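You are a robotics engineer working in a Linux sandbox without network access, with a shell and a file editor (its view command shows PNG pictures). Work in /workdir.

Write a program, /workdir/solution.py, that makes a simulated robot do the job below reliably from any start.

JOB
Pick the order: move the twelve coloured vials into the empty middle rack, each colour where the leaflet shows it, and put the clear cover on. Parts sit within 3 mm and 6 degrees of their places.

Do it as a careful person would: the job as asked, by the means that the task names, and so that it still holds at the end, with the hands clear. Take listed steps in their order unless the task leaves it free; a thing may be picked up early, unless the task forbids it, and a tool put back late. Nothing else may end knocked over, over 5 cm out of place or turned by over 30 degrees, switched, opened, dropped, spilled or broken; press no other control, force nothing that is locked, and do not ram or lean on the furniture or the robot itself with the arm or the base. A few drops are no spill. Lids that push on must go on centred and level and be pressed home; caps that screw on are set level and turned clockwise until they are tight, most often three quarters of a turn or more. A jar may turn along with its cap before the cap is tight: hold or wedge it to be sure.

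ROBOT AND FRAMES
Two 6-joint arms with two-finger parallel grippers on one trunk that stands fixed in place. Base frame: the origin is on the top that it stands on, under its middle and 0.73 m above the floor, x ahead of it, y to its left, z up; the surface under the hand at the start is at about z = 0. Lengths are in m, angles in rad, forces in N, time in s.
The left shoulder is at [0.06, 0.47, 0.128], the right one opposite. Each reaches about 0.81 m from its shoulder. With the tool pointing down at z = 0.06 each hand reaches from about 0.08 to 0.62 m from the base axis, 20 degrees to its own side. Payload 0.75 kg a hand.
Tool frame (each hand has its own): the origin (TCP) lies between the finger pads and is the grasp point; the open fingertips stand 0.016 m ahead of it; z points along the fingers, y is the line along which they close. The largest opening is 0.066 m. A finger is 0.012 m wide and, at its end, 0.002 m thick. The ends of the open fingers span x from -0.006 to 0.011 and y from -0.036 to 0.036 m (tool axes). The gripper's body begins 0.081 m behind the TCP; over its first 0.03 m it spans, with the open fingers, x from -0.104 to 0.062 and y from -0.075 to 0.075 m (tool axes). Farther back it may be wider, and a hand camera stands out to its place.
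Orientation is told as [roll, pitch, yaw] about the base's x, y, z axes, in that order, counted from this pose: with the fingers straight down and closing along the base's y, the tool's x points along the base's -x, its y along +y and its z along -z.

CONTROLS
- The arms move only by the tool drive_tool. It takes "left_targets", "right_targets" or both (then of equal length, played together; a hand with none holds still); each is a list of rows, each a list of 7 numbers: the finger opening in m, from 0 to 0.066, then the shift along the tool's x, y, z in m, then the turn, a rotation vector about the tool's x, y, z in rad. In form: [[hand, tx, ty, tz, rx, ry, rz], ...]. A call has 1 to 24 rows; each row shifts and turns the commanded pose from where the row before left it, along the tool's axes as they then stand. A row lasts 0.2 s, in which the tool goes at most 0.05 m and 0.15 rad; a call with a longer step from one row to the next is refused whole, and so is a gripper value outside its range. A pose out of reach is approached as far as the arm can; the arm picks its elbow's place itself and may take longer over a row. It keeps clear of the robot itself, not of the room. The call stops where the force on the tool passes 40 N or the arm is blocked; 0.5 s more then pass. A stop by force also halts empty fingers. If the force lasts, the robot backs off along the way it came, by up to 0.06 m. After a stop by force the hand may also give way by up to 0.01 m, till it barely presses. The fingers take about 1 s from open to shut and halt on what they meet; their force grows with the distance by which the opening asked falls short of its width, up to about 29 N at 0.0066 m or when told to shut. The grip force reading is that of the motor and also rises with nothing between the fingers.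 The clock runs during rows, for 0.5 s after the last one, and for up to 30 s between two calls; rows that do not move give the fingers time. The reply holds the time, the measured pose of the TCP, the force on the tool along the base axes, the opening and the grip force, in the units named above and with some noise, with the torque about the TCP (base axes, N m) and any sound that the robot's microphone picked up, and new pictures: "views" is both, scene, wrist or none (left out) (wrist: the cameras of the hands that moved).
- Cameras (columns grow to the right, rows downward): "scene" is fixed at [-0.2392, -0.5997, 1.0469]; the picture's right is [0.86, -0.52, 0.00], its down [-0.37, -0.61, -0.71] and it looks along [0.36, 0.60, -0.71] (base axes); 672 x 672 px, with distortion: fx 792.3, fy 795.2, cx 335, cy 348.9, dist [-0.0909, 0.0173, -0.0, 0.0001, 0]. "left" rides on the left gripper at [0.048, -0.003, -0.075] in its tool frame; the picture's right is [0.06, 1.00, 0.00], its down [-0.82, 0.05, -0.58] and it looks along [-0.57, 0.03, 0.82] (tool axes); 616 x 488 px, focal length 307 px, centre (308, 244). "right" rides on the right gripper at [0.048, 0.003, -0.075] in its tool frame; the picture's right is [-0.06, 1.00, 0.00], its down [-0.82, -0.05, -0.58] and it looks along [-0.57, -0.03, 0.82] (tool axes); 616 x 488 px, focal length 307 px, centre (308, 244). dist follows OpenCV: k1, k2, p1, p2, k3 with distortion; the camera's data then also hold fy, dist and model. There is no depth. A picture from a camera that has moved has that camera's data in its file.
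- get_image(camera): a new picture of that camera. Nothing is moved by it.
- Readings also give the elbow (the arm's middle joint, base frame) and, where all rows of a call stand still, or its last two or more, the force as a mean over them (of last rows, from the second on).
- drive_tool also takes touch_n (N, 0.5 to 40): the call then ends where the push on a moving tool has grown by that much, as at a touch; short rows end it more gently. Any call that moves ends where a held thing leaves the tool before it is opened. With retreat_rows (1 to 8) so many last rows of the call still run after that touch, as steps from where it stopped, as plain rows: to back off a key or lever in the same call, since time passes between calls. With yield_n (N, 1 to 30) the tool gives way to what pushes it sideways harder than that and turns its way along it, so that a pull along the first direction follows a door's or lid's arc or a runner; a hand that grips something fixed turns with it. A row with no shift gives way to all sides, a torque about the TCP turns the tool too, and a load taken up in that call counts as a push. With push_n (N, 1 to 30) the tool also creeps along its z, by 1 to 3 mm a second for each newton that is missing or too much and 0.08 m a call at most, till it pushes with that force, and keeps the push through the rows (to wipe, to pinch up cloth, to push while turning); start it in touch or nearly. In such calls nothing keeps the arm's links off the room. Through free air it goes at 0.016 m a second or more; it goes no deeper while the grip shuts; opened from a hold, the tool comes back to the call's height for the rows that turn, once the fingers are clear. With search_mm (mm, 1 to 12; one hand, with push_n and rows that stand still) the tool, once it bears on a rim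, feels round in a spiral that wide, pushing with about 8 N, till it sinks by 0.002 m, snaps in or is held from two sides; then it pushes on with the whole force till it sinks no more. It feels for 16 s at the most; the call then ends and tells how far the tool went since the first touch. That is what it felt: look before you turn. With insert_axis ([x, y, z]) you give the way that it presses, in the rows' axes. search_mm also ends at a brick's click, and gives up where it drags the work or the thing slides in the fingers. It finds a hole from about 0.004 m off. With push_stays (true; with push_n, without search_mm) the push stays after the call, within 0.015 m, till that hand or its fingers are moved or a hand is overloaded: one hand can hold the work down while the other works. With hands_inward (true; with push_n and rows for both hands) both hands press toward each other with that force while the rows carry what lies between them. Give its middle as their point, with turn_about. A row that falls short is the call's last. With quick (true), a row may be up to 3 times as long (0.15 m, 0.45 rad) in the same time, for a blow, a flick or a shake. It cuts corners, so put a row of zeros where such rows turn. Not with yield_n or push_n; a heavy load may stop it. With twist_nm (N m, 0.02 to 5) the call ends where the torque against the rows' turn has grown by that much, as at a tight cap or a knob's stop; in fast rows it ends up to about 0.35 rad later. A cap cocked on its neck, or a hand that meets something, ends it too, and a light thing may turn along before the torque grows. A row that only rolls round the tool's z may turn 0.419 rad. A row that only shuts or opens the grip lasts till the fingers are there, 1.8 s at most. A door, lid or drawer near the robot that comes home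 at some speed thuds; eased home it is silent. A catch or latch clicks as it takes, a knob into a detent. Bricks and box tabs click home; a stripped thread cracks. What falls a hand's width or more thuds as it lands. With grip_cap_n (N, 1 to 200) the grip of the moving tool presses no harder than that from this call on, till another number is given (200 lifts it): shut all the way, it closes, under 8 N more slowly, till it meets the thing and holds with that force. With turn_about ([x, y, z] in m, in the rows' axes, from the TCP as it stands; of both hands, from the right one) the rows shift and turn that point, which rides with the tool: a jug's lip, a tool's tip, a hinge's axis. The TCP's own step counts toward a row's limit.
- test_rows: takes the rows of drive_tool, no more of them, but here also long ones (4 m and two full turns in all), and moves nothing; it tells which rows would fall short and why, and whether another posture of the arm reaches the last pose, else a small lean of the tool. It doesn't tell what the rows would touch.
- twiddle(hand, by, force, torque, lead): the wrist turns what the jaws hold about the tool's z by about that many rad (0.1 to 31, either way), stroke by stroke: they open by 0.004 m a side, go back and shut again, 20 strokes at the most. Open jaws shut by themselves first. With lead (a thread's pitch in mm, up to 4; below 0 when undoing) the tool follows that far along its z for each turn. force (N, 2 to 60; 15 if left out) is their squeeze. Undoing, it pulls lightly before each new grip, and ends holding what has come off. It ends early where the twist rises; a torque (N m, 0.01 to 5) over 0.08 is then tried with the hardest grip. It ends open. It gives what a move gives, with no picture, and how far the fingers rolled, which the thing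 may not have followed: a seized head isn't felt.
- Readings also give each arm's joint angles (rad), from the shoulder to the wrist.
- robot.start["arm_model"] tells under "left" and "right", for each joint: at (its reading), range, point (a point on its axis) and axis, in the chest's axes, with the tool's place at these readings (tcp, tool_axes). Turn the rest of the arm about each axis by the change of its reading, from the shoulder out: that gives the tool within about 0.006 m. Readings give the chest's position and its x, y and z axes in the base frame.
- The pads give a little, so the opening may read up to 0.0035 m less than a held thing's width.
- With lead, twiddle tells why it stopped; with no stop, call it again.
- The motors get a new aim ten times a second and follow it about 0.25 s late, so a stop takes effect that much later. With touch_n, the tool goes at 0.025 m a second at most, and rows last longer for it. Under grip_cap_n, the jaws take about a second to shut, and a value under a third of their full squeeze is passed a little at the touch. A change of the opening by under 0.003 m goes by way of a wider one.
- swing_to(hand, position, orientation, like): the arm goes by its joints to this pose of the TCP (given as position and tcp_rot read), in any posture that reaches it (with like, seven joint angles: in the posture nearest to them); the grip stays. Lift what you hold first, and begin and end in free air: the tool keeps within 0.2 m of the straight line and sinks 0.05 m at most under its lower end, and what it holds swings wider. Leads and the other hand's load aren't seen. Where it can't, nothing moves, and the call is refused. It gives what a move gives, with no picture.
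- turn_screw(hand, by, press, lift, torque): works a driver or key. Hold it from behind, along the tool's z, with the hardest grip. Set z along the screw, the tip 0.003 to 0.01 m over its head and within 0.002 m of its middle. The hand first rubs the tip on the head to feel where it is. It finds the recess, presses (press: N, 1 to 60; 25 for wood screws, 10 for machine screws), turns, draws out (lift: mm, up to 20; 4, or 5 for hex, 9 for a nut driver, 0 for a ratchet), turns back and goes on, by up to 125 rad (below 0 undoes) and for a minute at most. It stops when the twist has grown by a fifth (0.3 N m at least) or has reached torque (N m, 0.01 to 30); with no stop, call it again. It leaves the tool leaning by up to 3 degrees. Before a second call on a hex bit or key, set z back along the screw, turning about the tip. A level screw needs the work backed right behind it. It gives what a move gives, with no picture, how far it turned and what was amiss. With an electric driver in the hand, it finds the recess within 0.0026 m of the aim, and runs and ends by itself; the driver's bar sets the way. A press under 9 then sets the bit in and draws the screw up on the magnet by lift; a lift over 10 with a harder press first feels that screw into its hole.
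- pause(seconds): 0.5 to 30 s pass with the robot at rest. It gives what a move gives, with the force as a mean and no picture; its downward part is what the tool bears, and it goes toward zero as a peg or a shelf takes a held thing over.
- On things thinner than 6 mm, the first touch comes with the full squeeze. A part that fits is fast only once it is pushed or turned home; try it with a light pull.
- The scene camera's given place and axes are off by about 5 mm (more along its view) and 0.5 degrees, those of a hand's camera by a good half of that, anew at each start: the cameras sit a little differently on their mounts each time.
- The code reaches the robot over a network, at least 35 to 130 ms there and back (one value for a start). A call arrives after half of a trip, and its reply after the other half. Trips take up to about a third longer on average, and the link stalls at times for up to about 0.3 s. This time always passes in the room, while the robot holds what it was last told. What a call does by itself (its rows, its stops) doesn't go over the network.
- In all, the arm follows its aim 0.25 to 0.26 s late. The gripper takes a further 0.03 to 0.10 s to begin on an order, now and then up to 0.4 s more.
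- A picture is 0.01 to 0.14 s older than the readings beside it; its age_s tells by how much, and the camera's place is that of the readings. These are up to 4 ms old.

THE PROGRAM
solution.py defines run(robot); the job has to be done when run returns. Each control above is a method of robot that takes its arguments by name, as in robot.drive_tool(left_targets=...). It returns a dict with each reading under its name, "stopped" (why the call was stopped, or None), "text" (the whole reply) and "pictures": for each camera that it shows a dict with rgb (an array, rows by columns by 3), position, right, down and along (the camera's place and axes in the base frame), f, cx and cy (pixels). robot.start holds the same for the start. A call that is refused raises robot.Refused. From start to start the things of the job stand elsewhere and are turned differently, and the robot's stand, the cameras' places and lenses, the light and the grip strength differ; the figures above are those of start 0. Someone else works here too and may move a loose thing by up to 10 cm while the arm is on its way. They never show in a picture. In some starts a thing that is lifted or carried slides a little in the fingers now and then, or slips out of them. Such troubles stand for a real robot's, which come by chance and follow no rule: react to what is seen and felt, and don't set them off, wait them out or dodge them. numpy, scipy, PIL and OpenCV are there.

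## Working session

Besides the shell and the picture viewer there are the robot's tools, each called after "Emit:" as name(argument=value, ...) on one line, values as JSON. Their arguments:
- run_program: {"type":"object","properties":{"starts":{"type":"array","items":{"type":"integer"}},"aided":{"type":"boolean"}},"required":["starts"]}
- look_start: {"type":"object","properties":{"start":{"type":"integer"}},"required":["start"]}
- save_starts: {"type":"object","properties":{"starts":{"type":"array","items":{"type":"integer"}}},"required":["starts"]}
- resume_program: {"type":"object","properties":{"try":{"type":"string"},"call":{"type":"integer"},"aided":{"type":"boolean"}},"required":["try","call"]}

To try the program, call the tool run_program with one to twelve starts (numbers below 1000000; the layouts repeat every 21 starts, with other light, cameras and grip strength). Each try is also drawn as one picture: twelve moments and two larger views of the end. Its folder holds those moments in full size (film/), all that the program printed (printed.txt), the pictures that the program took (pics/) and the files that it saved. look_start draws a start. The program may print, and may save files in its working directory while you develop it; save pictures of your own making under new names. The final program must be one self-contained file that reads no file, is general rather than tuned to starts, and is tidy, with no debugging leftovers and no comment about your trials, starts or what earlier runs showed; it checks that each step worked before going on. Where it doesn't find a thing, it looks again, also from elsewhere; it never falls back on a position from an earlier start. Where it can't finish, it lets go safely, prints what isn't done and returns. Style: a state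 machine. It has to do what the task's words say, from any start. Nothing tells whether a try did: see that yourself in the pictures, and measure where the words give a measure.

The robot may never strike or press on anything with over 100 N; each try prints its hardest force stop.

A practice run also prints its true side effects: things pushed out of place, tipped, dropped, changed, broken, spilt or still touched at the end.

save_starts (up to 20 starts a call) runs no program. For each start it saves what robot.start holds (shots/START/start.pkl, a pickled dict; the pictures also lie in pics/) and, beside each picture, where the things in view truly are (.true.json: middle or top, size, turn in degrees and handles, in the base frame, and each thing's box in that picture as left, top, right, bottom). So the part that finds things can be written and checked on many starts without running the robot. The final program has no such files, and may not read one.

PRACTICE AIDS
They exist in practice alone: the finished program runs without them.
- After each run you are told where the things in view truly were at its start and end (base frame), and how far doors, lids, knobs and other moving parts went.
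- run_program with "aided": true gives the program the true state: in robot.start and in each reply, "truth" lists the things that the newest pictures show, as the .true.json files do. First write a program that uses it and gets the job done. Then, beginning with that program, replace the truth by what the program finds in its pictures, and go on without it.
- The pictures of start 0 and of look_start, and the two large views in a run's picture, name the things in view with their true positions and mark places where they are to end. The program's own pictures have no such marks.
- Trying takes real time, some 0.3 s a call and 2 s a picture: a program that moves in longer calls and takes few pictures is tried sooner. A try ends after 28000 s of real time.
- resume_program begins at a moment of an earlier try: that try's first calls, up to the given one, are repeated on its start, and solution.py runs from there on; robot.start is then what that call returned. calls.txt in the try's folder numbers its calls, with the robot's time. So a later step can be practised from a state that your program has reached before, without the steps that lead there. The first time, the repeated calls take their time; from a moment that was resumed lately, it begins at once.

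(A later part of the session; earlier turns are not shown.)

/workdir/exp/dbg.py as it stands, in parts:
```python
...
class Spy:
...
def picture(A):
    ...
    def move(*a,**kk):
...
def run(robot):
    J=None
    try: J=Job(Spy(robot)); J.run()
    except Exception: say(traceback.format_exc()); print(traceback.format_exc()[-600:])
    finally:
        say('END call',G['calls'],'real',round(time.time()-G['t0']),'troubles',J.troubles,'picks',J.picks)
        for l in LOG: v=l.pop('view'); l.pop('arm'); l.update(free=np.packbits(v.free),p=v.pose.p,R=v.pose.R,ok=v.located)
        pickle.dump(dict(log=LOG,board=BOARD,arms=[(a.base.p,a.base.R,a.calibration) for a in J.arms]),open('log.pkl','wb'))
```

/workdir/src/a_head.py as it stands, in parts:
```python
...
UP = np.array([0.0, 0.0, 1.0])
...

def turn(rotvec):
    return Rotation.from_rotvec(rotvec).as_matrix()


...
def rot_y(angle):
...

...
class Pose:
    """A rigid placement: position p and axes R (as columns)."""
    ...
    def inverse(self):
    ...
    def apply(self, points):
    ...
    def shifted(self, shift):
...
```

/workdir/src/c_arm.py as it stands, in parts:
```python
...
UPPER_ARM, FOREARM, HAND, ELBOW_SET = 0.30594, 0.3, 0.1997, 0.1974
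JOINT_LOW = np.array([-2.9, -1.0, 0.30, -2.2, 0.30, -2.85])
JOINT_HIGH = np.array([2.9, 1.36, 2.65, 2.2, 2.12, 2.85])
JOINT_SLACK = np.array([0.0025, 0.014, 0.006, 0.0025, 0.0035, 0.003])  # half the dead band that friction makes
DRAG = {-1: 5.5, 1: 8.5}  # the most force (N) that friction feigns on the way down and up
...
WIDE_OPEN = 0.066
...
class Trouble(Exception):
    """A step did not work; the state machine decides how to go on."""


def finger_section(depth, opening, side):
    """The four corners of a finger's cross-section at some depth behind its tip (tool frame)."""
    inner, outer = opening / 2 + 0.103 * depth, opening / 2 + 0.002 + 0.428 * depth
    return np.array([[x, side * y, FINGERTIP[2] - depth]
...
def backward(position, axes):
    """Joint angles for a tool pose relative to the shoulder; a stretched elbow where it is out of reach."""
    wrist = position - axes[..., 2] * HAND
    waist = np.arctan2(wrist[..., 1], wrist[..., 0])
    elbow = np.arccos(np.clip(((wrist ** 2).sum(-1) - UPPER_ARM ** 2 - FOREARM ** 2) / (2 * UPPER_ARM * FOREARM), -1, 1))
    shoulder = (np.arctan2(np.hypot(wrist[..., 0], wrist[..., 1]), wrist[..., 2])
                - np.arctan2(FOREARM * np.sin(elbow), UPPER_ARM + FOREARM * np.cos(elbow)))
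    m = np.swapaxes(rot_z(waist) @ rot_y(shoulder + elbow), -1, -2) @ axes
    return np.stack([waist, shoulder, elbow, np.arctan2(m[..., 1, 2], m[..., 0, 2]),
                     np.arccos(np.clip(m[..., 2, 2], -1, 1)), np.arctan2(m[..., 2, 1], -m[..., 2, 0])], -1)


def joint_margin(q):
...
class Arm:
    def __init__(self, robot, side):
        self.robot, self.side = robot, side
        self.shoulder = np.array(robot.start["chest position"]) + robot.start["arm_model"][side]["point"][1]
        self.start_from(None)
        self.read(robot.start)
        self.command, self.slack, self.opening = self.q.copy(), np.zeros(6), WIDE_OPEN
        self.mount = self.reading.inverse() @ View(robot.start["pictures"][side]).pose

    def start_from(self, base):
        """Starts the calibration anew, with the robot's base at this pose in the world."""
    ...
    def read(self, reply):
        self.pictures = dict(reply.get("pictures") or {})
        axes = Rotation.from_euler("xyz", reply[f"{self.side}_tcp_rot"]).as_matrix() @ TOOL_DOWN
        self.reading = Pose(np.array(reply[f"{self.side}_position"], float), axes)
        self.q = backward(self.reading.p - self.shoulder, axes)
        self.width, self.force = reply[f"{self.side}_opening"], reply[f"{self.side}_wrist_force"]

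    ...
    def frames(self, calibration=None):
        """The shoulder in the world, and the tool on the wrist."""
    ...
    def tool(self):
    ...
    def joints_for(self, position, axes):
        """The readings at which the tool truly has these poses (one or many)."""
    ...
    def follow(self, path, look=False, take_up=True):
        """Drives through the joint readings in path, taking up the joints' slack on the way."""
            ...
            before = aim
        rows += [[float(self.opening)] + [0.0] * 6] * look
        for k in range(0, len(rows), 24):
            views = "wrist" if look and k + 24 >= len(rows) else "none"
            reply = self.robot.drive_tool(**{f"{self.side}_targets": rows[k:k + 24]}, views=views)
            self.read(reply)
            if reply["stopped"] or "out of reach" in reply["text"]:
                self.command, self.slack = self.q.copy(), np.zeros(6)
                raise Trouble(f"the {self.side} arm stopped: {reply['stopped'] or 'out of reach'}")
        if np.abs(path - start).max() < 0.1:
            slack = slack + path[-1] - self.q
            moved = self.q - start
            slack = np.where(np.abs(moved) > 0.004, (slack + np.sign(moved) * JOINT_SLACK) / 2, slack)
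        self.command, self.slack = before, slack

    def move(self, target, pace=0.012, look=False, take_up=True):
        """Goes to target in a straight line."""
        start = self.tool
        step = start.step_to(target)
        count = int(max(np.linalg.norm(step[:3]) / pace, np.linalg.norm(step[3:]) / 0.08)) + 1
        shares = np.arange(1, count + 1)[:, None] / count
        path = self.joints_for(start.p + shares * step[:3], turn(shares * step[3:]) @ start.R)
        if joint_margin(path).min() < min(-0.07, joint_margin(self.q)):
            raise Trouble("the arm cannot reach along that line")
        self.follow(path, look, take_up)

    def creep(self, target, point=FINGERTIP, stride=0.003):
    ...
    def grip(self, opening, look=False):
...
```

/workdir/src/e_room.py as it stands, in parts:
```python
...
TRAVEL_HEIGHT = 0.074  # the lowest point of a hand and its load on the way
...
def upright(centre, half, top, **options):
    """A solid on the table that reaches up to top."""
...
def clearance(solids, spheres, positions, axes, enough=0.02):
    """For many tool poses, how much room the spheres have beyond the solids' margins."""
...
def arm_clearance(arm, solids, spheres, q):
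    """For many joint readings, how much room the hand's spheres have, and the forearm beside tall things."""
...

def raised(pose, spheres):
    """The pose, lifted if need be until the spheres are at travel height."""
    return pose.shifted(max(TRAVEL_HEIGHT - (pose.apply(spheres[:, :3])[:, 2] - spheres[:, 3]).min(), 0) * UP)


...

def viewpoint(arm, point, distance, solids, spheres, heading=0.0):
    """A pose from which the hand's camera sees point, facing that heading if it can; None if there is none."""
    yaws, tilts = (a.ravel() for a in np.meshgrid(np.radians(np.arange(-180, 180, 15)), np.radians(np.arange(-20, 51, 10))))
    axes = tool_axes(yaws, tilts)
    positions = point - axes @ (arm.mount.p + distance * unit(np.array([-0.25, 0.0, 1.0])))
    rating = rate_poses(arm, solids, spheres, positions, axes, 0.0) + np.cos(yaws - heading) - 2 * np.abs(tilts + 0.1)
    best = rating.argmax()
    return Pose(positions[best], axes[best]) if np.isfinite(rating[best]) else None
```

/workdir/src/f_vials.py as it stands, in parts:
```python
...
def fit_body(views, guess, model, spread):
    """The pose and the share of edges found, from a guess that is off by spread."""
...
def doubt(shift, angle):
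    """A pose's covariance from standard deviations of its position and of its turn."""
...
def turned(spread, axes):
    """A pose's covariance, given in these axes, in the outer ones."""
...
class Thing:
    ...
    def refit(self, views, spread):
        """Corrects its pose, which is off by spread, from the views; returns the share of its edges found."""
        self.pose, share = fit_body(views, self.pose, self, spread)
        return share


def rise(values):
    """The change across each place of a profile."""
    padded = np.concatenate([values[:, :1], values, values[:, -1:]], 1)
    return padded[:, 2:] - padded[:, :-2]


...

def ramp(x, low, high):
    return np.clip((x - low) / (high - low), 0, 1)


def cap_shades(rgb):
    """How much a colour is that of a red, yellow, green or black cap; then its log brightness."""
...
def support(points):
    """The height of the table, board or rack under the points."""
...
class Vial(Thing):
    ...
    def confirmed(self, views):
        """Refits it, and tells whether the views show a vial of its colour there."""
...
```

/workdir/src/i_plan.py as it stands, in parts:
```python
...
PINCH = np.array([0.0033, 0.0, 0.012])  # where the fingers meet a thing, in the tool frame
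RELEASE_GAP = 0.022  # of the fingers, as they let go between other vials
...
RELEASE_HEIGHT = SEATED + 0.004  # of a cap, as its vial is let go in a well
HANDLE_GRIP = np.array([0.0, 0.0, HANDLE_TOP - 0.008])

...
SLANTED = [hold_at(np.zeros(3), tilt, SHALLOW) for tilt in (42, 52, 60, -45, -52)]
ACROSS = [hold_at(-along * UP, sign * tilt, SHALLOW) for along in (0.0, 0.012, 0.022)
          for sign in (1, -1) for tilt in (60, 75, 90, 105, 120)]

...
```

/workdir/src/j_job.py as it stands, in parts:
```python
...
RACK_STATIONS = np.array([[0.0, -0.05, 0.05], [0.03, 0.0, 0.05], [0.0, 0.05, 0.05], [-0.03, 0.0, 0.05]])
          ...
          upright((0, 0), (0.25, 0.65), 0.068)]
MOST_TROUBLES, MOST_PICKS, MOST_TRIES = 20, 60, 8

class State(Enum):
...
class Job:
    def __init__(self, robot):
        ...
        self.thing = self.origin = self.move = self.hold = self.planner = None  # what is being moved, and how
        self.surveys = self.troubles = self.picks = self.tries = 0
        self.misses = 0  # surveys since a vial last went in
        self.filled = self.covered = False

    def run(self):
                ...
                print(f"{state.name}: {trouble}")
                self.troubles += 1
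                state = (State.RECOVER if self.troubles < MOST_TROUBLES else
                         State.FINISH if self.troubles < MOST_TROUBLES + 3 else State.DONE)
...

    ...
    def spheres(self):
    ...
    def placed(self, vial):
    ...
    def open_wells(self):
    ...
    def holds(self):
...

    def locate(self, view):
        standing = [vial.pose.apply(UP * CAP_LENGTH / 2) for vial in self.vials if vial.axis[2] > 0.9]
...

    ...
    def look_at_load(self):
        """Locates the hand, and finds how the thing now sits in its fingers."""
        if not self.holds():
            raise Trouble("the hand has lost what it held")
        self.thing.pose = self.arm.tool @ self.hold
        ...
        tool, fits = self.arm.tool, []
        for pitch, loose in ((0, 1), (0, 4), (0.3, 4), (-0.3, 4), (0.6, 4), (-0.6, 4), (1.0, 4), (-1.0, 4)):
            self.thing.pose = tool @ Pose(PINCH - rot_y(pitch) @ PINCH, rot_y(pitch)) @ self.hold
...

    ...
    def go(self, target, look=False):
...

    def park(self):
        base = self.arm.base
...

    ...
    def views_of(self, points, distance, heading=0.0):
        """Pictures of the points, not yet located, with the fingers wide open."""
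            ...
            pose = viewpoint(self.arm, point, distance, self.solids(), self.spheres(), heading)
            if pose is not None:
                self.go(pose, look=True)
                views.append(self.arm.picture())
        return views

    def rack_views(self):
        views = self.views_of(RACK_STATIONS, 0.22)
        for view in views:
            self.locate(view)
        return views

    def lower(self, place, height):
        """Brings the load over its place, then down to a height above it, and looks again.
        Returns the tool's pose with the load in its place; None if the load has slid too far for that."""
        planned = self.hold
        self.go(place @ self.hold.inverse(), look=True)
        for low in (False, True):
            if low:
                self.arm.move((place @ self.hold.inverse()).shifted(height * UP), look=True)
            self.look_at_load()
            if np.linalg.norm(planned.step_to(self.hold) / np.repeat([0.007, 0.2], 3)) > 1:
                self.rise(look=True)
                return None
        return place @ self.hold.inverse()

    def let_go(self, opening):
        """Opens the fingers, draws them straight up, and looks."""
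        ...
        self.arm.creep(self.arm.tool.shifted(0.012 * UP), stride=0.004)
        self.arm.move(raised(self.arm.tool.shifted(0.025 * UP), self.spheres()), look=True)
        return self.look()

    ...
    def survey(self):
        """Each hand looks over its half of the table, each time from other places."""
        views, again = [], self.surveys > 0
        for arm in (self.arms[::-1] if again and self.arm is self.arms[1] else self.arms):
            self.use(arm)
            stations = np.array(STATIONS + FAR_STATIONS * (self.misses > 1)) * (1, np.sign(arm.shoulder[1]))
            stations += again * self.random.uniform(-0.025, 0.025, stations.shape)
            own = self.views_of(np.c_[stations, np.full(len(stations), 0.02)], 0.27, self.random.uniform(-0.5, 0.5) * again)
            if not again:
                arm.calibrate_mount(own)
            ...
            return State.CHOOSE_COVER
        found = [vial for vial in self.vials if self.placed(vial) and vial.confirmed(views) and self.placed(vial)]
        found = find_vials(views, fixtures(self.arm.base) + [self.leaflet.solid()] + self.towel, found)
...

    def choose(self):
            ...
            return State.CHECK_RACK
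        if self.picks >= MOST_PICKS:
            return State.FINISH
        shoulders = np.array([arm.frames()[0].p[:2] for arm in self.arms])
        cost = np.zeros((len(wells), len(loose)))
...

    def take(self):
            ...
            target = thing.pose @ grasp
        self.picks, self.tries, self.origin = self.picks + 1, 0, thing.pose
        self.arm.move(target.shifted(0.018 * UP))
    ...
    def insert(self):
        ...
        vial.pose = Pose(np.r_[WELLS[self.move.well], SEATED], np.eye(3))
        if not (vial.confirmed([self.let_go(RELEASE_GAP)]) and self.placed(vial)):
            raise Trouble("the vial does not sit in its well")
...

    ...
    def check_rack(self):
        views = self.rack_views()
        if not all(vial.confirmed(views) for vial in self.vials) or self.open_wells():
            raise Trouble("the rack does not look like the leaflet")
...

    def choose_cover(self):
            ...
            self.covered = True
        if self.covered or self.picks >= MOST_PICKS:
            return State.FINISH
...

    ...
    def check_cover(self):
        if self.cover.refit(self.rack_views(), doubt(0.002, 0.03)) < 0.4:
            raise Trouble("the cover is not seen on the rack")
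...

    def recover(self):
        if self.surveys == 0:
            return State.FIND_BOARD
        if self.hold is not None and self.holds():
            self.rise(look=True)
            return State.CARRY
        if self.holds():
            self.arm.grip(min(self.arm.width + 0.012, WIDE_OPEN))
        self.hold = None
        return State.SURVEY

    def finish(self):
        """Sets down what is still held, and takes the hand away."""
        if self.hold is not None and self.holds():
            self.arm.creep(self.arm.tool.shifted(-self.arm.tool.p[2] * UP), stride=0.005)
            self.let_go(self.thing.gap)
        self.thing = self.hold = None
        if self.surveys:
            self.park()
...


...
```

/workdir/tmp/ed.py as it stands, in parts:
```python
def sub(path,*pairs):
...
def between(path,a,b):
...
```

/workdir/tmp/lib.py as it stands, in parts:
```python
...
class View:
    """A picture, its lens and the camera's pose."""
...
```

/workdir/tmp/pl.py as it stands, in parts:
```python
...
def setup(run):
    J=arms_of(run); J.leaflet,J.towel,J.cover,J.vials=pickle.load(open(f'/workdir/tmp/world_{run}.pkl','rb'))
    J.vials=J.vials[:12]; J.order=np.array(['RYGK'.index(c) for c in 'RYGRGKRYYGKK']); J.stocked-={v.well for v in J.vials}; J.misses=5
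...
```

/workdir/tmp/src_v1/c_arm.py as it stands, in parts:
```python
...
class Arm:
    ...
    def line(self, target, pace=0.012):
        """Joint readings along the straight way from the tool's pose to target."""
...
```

```bash
cd /workdir && cp -r src tmp/src_v3 && cat > tmp/e1.py <<'E'
import sys; sys.path.insert(0,'/workdir/tmp')
from ed import *
# ramp to the head
sub('src/f_vials.py',('''def ramp(x, low, high):
    return np.clip((x - low) / (high - low), 0, 1)


''',''))
sub('src/a_head.py',('''def turn(rotvec):''','''def ramp(x, low, high):
    return np.clip((x - low) / (high - low), 0, 1)


def turn(rotvec):'''))
sub('src/c_arm.py',
('''    """A step did not work; the state machine decides how to go on."""
''','''    """A step did not work; the state machine decides how to go on."""


class OutOfReach(Trouble):
    """An arm cannot get to a pose; it has touched nothing."""
'''),
('''    elbow = np.arccos(np.clip(((wrist ** 2).sum(-1) - UPPER_ARM ** 2 - FOREARM ** 2) / (2 * UPPER_ARM * FOREARM), -1, 1))
''','''    cosine = ((wrist ** 2).sum(-1) - UPPER_ARM ** 2 - FOREARM ** 2) / (2 * UPPER_ARM * FOREARM)
    elbow = np.arccos(np.clip(cosine, -1, np.cos(STRETCHED)))
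'''),
('''JOINT_SLACK =''','''JOINT_RESERVE, STRETCHED = 0.07, 0.18  # how far a move may pass those limits; the elbow's least angle
JOINT_SLACK ='''),
('''        self.mount = self.reading.inverse() @ View(robot.start["pictures"][side]).pose
''','''        self.mount = self.reading.inverse() @ View(robot.start["pictures"][side]).pose
        self.failures = []  # tool poses that did not work out
'''),
('''        self.pictures = dict(reply.get("pictures") or {})
''','''        self.time, self.pictures = reply["time"], dict(reply.get("pictures") or {})
'''),
('''                raise Trouble(f"the {self.side} arm stopped: {reply['stopped'] or 'out of reach'}")
''','''                raise Trouble(reply["stopped"]) if reply["stopped"] else OutOfReach(f"the {self.side} arm falls short")
'''),
('''    def move(self, target, pace=0.012, look=False, take_up=True):
        """Goes to target in a straight line."""
''','''    def move(self, target, pace=0.012, look=False, take_up=True, exact=True):
        """Goes to target in a straight line or, if it need not be exact, as near to that as the joints let it."""
'''),
('''        if joint_margin(path).min() < min(-0.07, joint_margin(self.q)):
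            raise Trouble("the arm cannot reach along that line")
        self.follow(path, look, take_up)
''','''        reserve = max(JOINT_RESERVE, -joint_margin(self.q))
        if exact and joint_margin(path).min() < -reserve - 0.01:
            raise OutOfReach(f"the {self.side} arm cannot follow that line")
        self.follow(np.clip(path, JOINT_LOW - 2 * reserve, JOINT_HIGH + reserve), look, take_up)
'''))
sub('src/e_room.py',
(between('src/e_room.py','def raised(','def viewpoint('),'''def raised(pose, spheres, height=TRAVEL_HEIGHT):
    """The pose, lifted if need be until the spheres are above height."""
    return pose.shifted(max(height - (pose.apply(spheres[:, :3])[:, 2] - spheres[:, 3]).min(), 0) * UP)


def rate_poses(arm, solids, spheres, positions, axes, lift=0.06):
    """How good tool poses are to come down to, by room and by the joints' ease; -inf where they won't do."""
    rating = np.full(len(positions), -np.inf)
    q = arm.joints_for(positions, axes)
    able = np.flatnonzero(joint_margin(q) > 0)
    if len(able) == 0:
        return rating
    positions, axes, q = positions[able], axes[able], q[able]
    ease = np.minimum(joint_margin(q), joint_margin(arm.joints_for(positions + lift * UP, axes)))
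    room = arm_clearance(arm, solids, spheres, q)
    value = -3 * np.exp(-room / 0.003) - np.exp(-ease / 0.15) - 0.08 * np.abs(q[:, 5]) - 0.15 * np.abs(q[:, 3])
    guarded = upright(arm.frames()[0].p, (0.1, 0.1), 0.135, is_round=True)  # the robot keeps its hand out of about this
    value -= 5 * ramp(clearance([guarded], spheres, positions, axes), 0.014, -0.016)
    for pose in arm.failures:
        value -= 3 * (np.linalg.norm((positions - pose.p)[:, :2], axis=1) < 0.02) * ((axes * pose.R).sum((1, 2)) > 2.95)
    rating[able] = np.where((room > 0) & (ease > 0), value, -np.inf)
    return rating


def rise_clear(arm, spheres, look=False, height=TRAVEL_HEIGHT):
    above = raised(arm.tool, spheres, height)
    if above.p[2] > arm.tool.p[2] + 0.003:
        arm.move(above, look=look, exact=False)


def travel(arm, target, solids, spheres, look=False):
    """Goes up to travel height and across, to target or to a pose above it."""
    rise_clear(arm, spheres)
    end = raised(target, spheres)
    goal = arm.joints_for(end.p, end.R)
    shares = np.linspace(0, 1, int(np.abs(goal - arm.q).max() / 0.07) + 3)[:, None]
    bulge, best = np.abs(np.sin(np.pi * shares)) ** 0.7, (-np.inf, None)
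    for swing, arch in itertools.product((0, 0.2, 0.45), (0, 0.05, 0.1, 0.17, 0.25, 0.35, 0.5)):
        path = arm.q + shares * (goal - arm.q) - bulge * [swing * np.sign(arm.q[0] + goal[0]), arch, 0, 0, 0, 0]
        room = arm_clearance(arm, solids, spheres, path)
        if room[1:].min() > best[0] + 0.0005:
            best = (room[1:].min(), path[1:])
        if best[0] > min(0.009, room[-1] - 0.002):
            break
    if best[0] < min(room[0], 0) - 0.002:
        raise OutOfReach("there is no free way")
    arm.follow(best[1], look)


'''))
sub('src/i_plan.py',
('HANDLE_TOP - 0.008','HANDLE_TOP - 0.0105'),
('''for along in (0.0, 0.012, 0.022)
          for sign in (1, -1) for tilt in (60, 75, 90, 105, 120)]''','''for along in (0.0, 0.012, 0.022, 0.03)
          for sign in (1, -1) for tilt in (60, 75, 90, 105, 120, 135)]'''))
sub('src/j_job.py',
('MOST_TROUBLES, MOST_PICKS, MOST_TRIES = 20, 60, 8','''MOST_TROUBLES, MOST_SECONDS, MOST_TRIES = 30, 2150, 8
# How a load may have moved in the fingers: its turn about the line along which they close, its further doubt
# beyond its play, and the share of its edges that it takes to outweigh its having stayed.
SLIDE = doubt([0.004, 0.0, 0.006], [0.0, 0.13, 0.0])
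SLIDES = [(0.0, 0 * SLIDE, 0.0), (0.0, SLIDE, 0.08), (0.0, SLIDE + doubt(0.002, 0.06), 0.14)] + [
    (sign * pitch, SLIDE, 0.12 + 0.12 * pitch) for pitch in (0.3, 0.6, 1.0) for sign in (1, -1)]'''),
('''        self.surveys = self.troubles = self.picks = self.tries = 0
''','''        self.surveys = self.troubles = self.tries = 0
        self.trouble = None
'''),
('''                self.troubles += 1
''','''                self.trouble, self.troubles = trouble, self.troubles + 1
                if state in (State.TAKE, State.INSERT, State.SET_DOWN, State.PUT_COVER) and not self.has_lost():
                    self.move.arm.failures.append(self.move.tool)
'''),
('''    def locate(self, view):''','''    def has_lost(self):
        return self.hold is not None and not self.holds()

    def is_late(self):
        return self.arm.time > MOST_SECONDS

    def locate(self, view):'''),
('''        if not self.holds():
            raise Trouble("the hand has lost''','''        if self.has_lost():
            raise Trouble("the hand has lost'''),
(between('src/j_job.py','        for pitch, loose in','                break'),'''        for pitch, spread, handicap in SLIDES:
            self.thing.pose = tool @ Pose(PINCH - rot_y(pitch) @ PINCH, rot_y(pitch)) @ self.hold
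            share = self.thing.refit([view], turned(self.thing.play + spread, tool.R))
            fits.append((share - handicap, self.thing.pose))
            if fits[-1][0] > 0.62:
'''),
(between('src/j_job.py','    def rise(','    def park('),'''    def rise(self, look=False, height=TRAVEL_HEIGHT):
        rise_clear(self.arm, self.spheres(), look, height)

'''),
(between('src/j_job.py','            if pose is not None:\n                self.go(pose','    def lower('),'''            if pose is not None:
                try:
                    self.go(pose, look=True)
                    views.append(self.arm.picture())
                except OutOfReach:
                    self.arm.failures.append(pose)
        return views

    def located_views_of(self, points, distance, heading=0.0):
        views = self.views_of(points, distance, heading)
        for view in views:
            self.locate(view)
        return views

    def is_in_place(self, vial, views):
        """Whether the views, or else closer ones without their glare, show a vial in the well that wants it."""
        pose, looks = vial.pose, itertools.chain([views], (
            self.located_views_of([vial.pose.p], 0.135, heading) for heading in (0.0, 2.0, -2.0)))
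        for views in looks:
            if vial.confirmed(views) and self.placed(vial):
                return True
            vial.pose = pose
        return False

'''),
('np.repeat([0.007, 0.2], 3)','[0.007, 0.007, 0.015, 0.2, 0.2, 0.2]'),
('''        self.arm.move(raised(self.arm.tool.shifted(0.025 * UP), self.spheres()), look=True)''',
 '''        self.arm.move(raised(self.arm.tool.shifted(0.025 * UP), self.spheres()), look=True, exact=False)'''),
('''        views, again = [], self.surveys > 0
''','''        views, again = [], self.surveys > 0
        if self.is_late():
            return State.FINISH
'''),
('''            own = self.views_of(np.c_[stations, np.full(len(stations), 0.02)], 0.27, self.random.uniform(-0.5, 0.5) * again)
''','''            distance, heading = (0.27, 0.0) + again * self.random.uniform((-0.06, -0.5), (0.0, 0.5))
            own = self.views_of(np.c_[stations, np.full(len(stations), 0.02)], distance, heading)
'''),
('''if self.placed(vial) and vial.confirmed(views) and self.placed(vial)]''','''if self.placed(vial) and self.is_in_place(vial, views)]'''),
('''        if self.picks >= MOST_PICKS:
            return State.FINISH
        shoulders''','''        if self.is_late():
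            return State.FINISH
        shoulders'''),
('self.picks, self.tries, self.origin = self.picks + 1, 0, thing.pose','self.tries, self.origin = 0, thing.pose'),
('''        if not (vial.confirmed([self.let_go(RELEASE_GAP)]) and self.placed(vial)):''','''        if not self.is_in_place(vial, [self.let_go(RELEASE_GAP)]):'''),
('''        views = self.rack_views()
        if not all(vial.confirmed(views) for vial in self.vials) or self.open_wells():''','''        views = self.located_views_of(RACK_STATIONS, 0.22)
        if not all(self.is_in_place(vial, views) for vial in self.vials):'''),
('if self.covered or self.picks >= MOST_PICKS:','if self.covered or self.is_late():'),
('self.cover.refit(self.rack_views(), doubt','self.cover.refit(self.located_views_of(RACK_STATIONS, 0.22), doubt'),
(between('src/j_job.py','    def recover(','    def finish('),'''    def recover(self):
        """Goes on with what is still held; else lets go, gets clear, and looks anew if something may have moved."""
        if self.surveys == 0:
            return State.FIND_BOARD
        if self.has_lost():
            self.thing.drop()
        elif self.hold is not None:
            self.rise(look=True)
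            return State.CARRY
        elif self.arm.opening == 0:
            self.arm.grip(min(self.arm.width + 0.012, WIDE_OPEN))
        elif isinstance(self.trouble, OutOfReach) and self.order is not None:
            return State.CHOOSE_COVER if self.filled else State.CHOOSE
        self.hold = None
        self.rise(height=0.125)
        return State.SURVEY

'''))
sub('src/f_vials.py',
('''        self.pose, share = fit_body(views, self.pose, self, spread)
        return share
''','''        self.pose, share = fit_body(views, self.pose, self, spread)
        return share

    def drop(self):
        """Takes it to have fallen straight down."""
        points = self.pose.apply(self.spheres[:, :3])
        self.pose = self.pose.shifted(-(points[:, 2] - self.spheres[:, 3] - support(points)).min() * UP)
'''))
sub('exp/dbg.py',(",'picks',J.picks",""))
E
python3 tmp/e1.py && python3 build.py exp/dbg.py && cat tmp/pl.py
```

```text
1927 lines
import sys; sys.path.insert(0,'/workdir')
from dev import *
from multiprocessing import Pool
def beta(h): return round(np.degrees(np.arctan2(-h.R[0,2],-h.R[2,2])))
def setup(run):
    J=arms_of(run); J.leaflet,J.towel,J.cover,J.vials=pickle.load(open(f'/workdir/tmp/world_{run}.pkl','rb'))
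    J.vials=J.vials[:12]; J.order=np.array(['RYGK'.index(c) for c in 'RYGRGKRYYGKK']); J.stocked-={v.well for v in J.vials}; J.misses=5
    return J
def one(run):
    cv2.setNumThreads(1)
    J=setup(run); out=[]; tmax=0
    for k in range(30):
        t0=time.time()
        try: s=J.choose()
        except Trouble as e: out.append('TROUBLE '+str(e)+str([(v.pose.p*1000).round() for v in J.vials if not J.placed(v)])); break
        if s is not State.TAKE: break
        m=J.move; l=J.planner.leave_move(m.arm,m.hold); tmax=max(tmax,time.time()-t0)
        tilt=round(np.degrees(np.arccos(min(1,J.thing.axis[2]))))
        if l.arm is None: out.append('NOLEAVE'); break
        new=l.tool@l.hold
        out.append(f"{m.arm.side[0]}{J.planner.well}"+(f"[t{tilt}]" if tilt>10 else '')+f"b{beta(m.hold)}({m.value:.1f})"+('' if l.well is not None else ('>STAND' if new.R[2,2]>0.9 else '>LAY')+str((new.p[:2]*1000).round().astype(int))))
        J.thing.pose=new if l.well is None else Pose(np.r_[WELLS[l.well],SEATED],np.eye(3))
    J.thing=J.cover; m=cover_move(J.arms,J.cover,J.solids())
    return f"{run} {tmax:.1f}s "+' '.join(out)+f" COVER {m.arm and m.arm.side} {m.value:.1f} {m.hold and beta(m.hold)}"
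if __name__=='__main__':
    for o in Pool(2).imap(one,eval(sys.argv[1])): print(o)
```

```bash
cd /workdir && python3 - <<'E'
import sys; sys.path.insert(0,'/workdir/tmp')
from ed import *
sub('src/f_vials.py',('''    def drop(self):
        """Takes it to have fallen straight down."""
        points = self.pose.apply(self.spheres[:, :3])
        self.pose = self.pose.shifted(''','''    def drop(self, pose):
        """Takes it to have fallen straight down from a pose."""
        points = pose.apply(self.spheres[:, :3])
        self.pose = pose.shifted('''))
sub('src/j_job.py',('self.thing.drop()','self.thing.drop(self.arm.tool @ self.hold)'))
E
python3 build.py exp/dbg.py; OMP_NUM_THREADS=1 timeout 560 python3 tmp/pl.py "NEW+RUNS" 2>&1 | sed -E 's/ [lr][0-9]+b-?[0-9]+\(-[01]\.[0-9]\)//g' | cut -c1-420
```

```text
1927 lines
011_start1 0.2s r1b30(-2.8) r4b20(-2.2) l5b30(-3.2) l6b30(-3.4) COVER right -0.3 0
011_start3 0.2s l1b20(-2.6) l9b10(-2.5) l10b20(-2.8) COVER right -0.3 0
011_start5 0.2s l5b10(-2.5) COVER right -0.8 -10
011_start6 0.1s r5b30(-2.0) l10b10(-2.5) COVER right -0.5 0
011_start8 4.6s r2[t90]b-90(-7.2)>LAY[-246 -216] r2[t90]b60(-4.3)>STAND[-210  100] l5b20(-2.5) l6b0(-2.1) COVER right -0.6 10
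011_start9 0.1s l1b20(-2.6) l4b20(-2.1) l10b20(-2.8) COVER right -0.3 0
011_start12 0.2s l10b10(-2.5) l11b20(-2.0) COVER left -0.8 20
011_start13 0.1s l1b20(-2.6) l4b20(-2.0) l10b20(-2.8) COVER right -0.4 0
011_start14 7.3s l0[t76]b90(-6.6)>LAY[-176  144] l0[t90]b60(-4.2)>STAND[-100   80] l4b10(-2.0) l5b20(-2.0) l6[t91]b105(-9.7)>LAY[-117   80] l6[t90]b-52(-5.1)>STAND[-240  160] r7[t90]b-90(-8.1)>LAY[-88 -92] r7[t90]b-52(-5.1)>STAND[-240 -230] l10b20(-2.5) r11[t67]b90(-7.5)>LAY[ -40 -263] r11[t90]b60(-4.9)>STAND[-100  -80] COVER right -0.5 10
011_start18 2.8s l4[t89]b-52(-4.2)>STAND[-240  160] l5b10(-2.5) COVER right -0.6 10
010_start0 8.7s l4[t92]b105(-11.2)>LAY[-116   36] l4[t90]b-52(-4.4)>STAND[-210  100] l5b20(-2.0) l6b30(-3.6) l9[t87]b-90(-8.1)>LAY[104  16] l9[t90]b-52(-5.0)>STAND[-210  100] l10b10(-2.4) COVER left -0.7 10
010_start2 1.6s l0b30(-2.5) r1b20(-2.8) r2[t91]b60(-4.2)>STAND[-210   20] l4b30(-2.9) r5b20(-2.0) r9b20(-2.6) l10b30(-3.3) COVER right -0.3 0
010_start7 1.8s l0[t92]b60(-4.3)>STAND[-210  -20] l10b20(-2.8) COVER right -0.3 0
010_start8 4.7s r2[t89]b-90(-7.3)>LAY[-246 -216] r2[t90]b60(-4.3)>STAND[-210  100] l9b10(-2.5) TROUBLE no vial that is needed can be reached[] COVER right -0.6 10
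010_start10 7.9s l5b20(-2.0) l9[t89]b105(-12.9)>LAY[-116   36] l9[t90]b-52(-5.1)>STAND[-210  100] l10b20(-2.6) COVER right -1.0 20
010_start11 1.7s l5b20(-2.5) l9[t102]b60(-4.9)>STAND[-200 -110] COVER right -0.4 0
010_start14 6.9s l0[t76]b90(-6.6)>LAY[-176  144] l0[t90]b60(-4.2)>STAND[-100   80] l4b10(-2.1) l5b20(-2.0) l6[t95]b90(-9.6)>LAY[-176  144] l6[t90]b60(-4.9)>STAND[-100   80] r7[t90]b-90(-8.8)>LAY[-88 -92] r7[t90]b-52(-5.1)>STAND[-240 -230] l10b10(-2.6) r11[t62]b75(-7.8)>LAY[ -40 -263] r11[t90]b60(-4.9)>STAND[-100  -80] COVER right -0.5 10
010_start15 8.8s l5b20(-2.8) r11[t89]b-90(-7.4)>LAY[-117    0] r11[t90]b-52(-4.4)>STAND[-230 -130] TROUBLE no vial that is needed can be reached[] COVER right -0.4 0
010_start16 1.6s l0[t92]b60(-4.6)>STAND[-100   80] l10b10(-2.5) COVER right -0.4 0
010_start17 1.3s r2[t88]b60(-4.2)>STAND[-210   20] l5b10(-2.5) TROUBLE no vial that is needed can be reached[] COVER left -1.2 30
010_start19 8.3s l5b20(-2.5) l9b10(-2.4) l10b20(-2.1) l11[t89]b-105(-9.3)>LAY[-117    0] l11[t90]b60(-5.1)>STAND[-210   20] COVER right -1.2 -30
010_start20 8.4s r2[t89]b90(-7.3)>LAY[-235 -292] r2[t90]b60(-4.3)>STAND[-210   60] l4b10(-2.0) l5b20(-2.6) l6b30(-2.2) r7[t99]b-90(-7.7)>LAY[-256 -266] r7[t90]b60(-5.0)>STAND[-100  -80] l9b10(-2.6) l10[t101]b90(-8.0)>LAY[-176  104] l10[t90]b60(-4.9)>STAND[-100   40] COVER right -0.9 20
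009_start4 7.0s l4[t93]b60(-4.6)>STAND[-100   80] l5b20(-2.1) l6[t90]b105(-10.9)>LAY[-117   80] l6[t90]b-52(-5.1)>STAND[-240  160] l10b10(-2.4) r11[t51]b-52(-6.7)>STAND[-220 -230] COVER right -0.6 10
```

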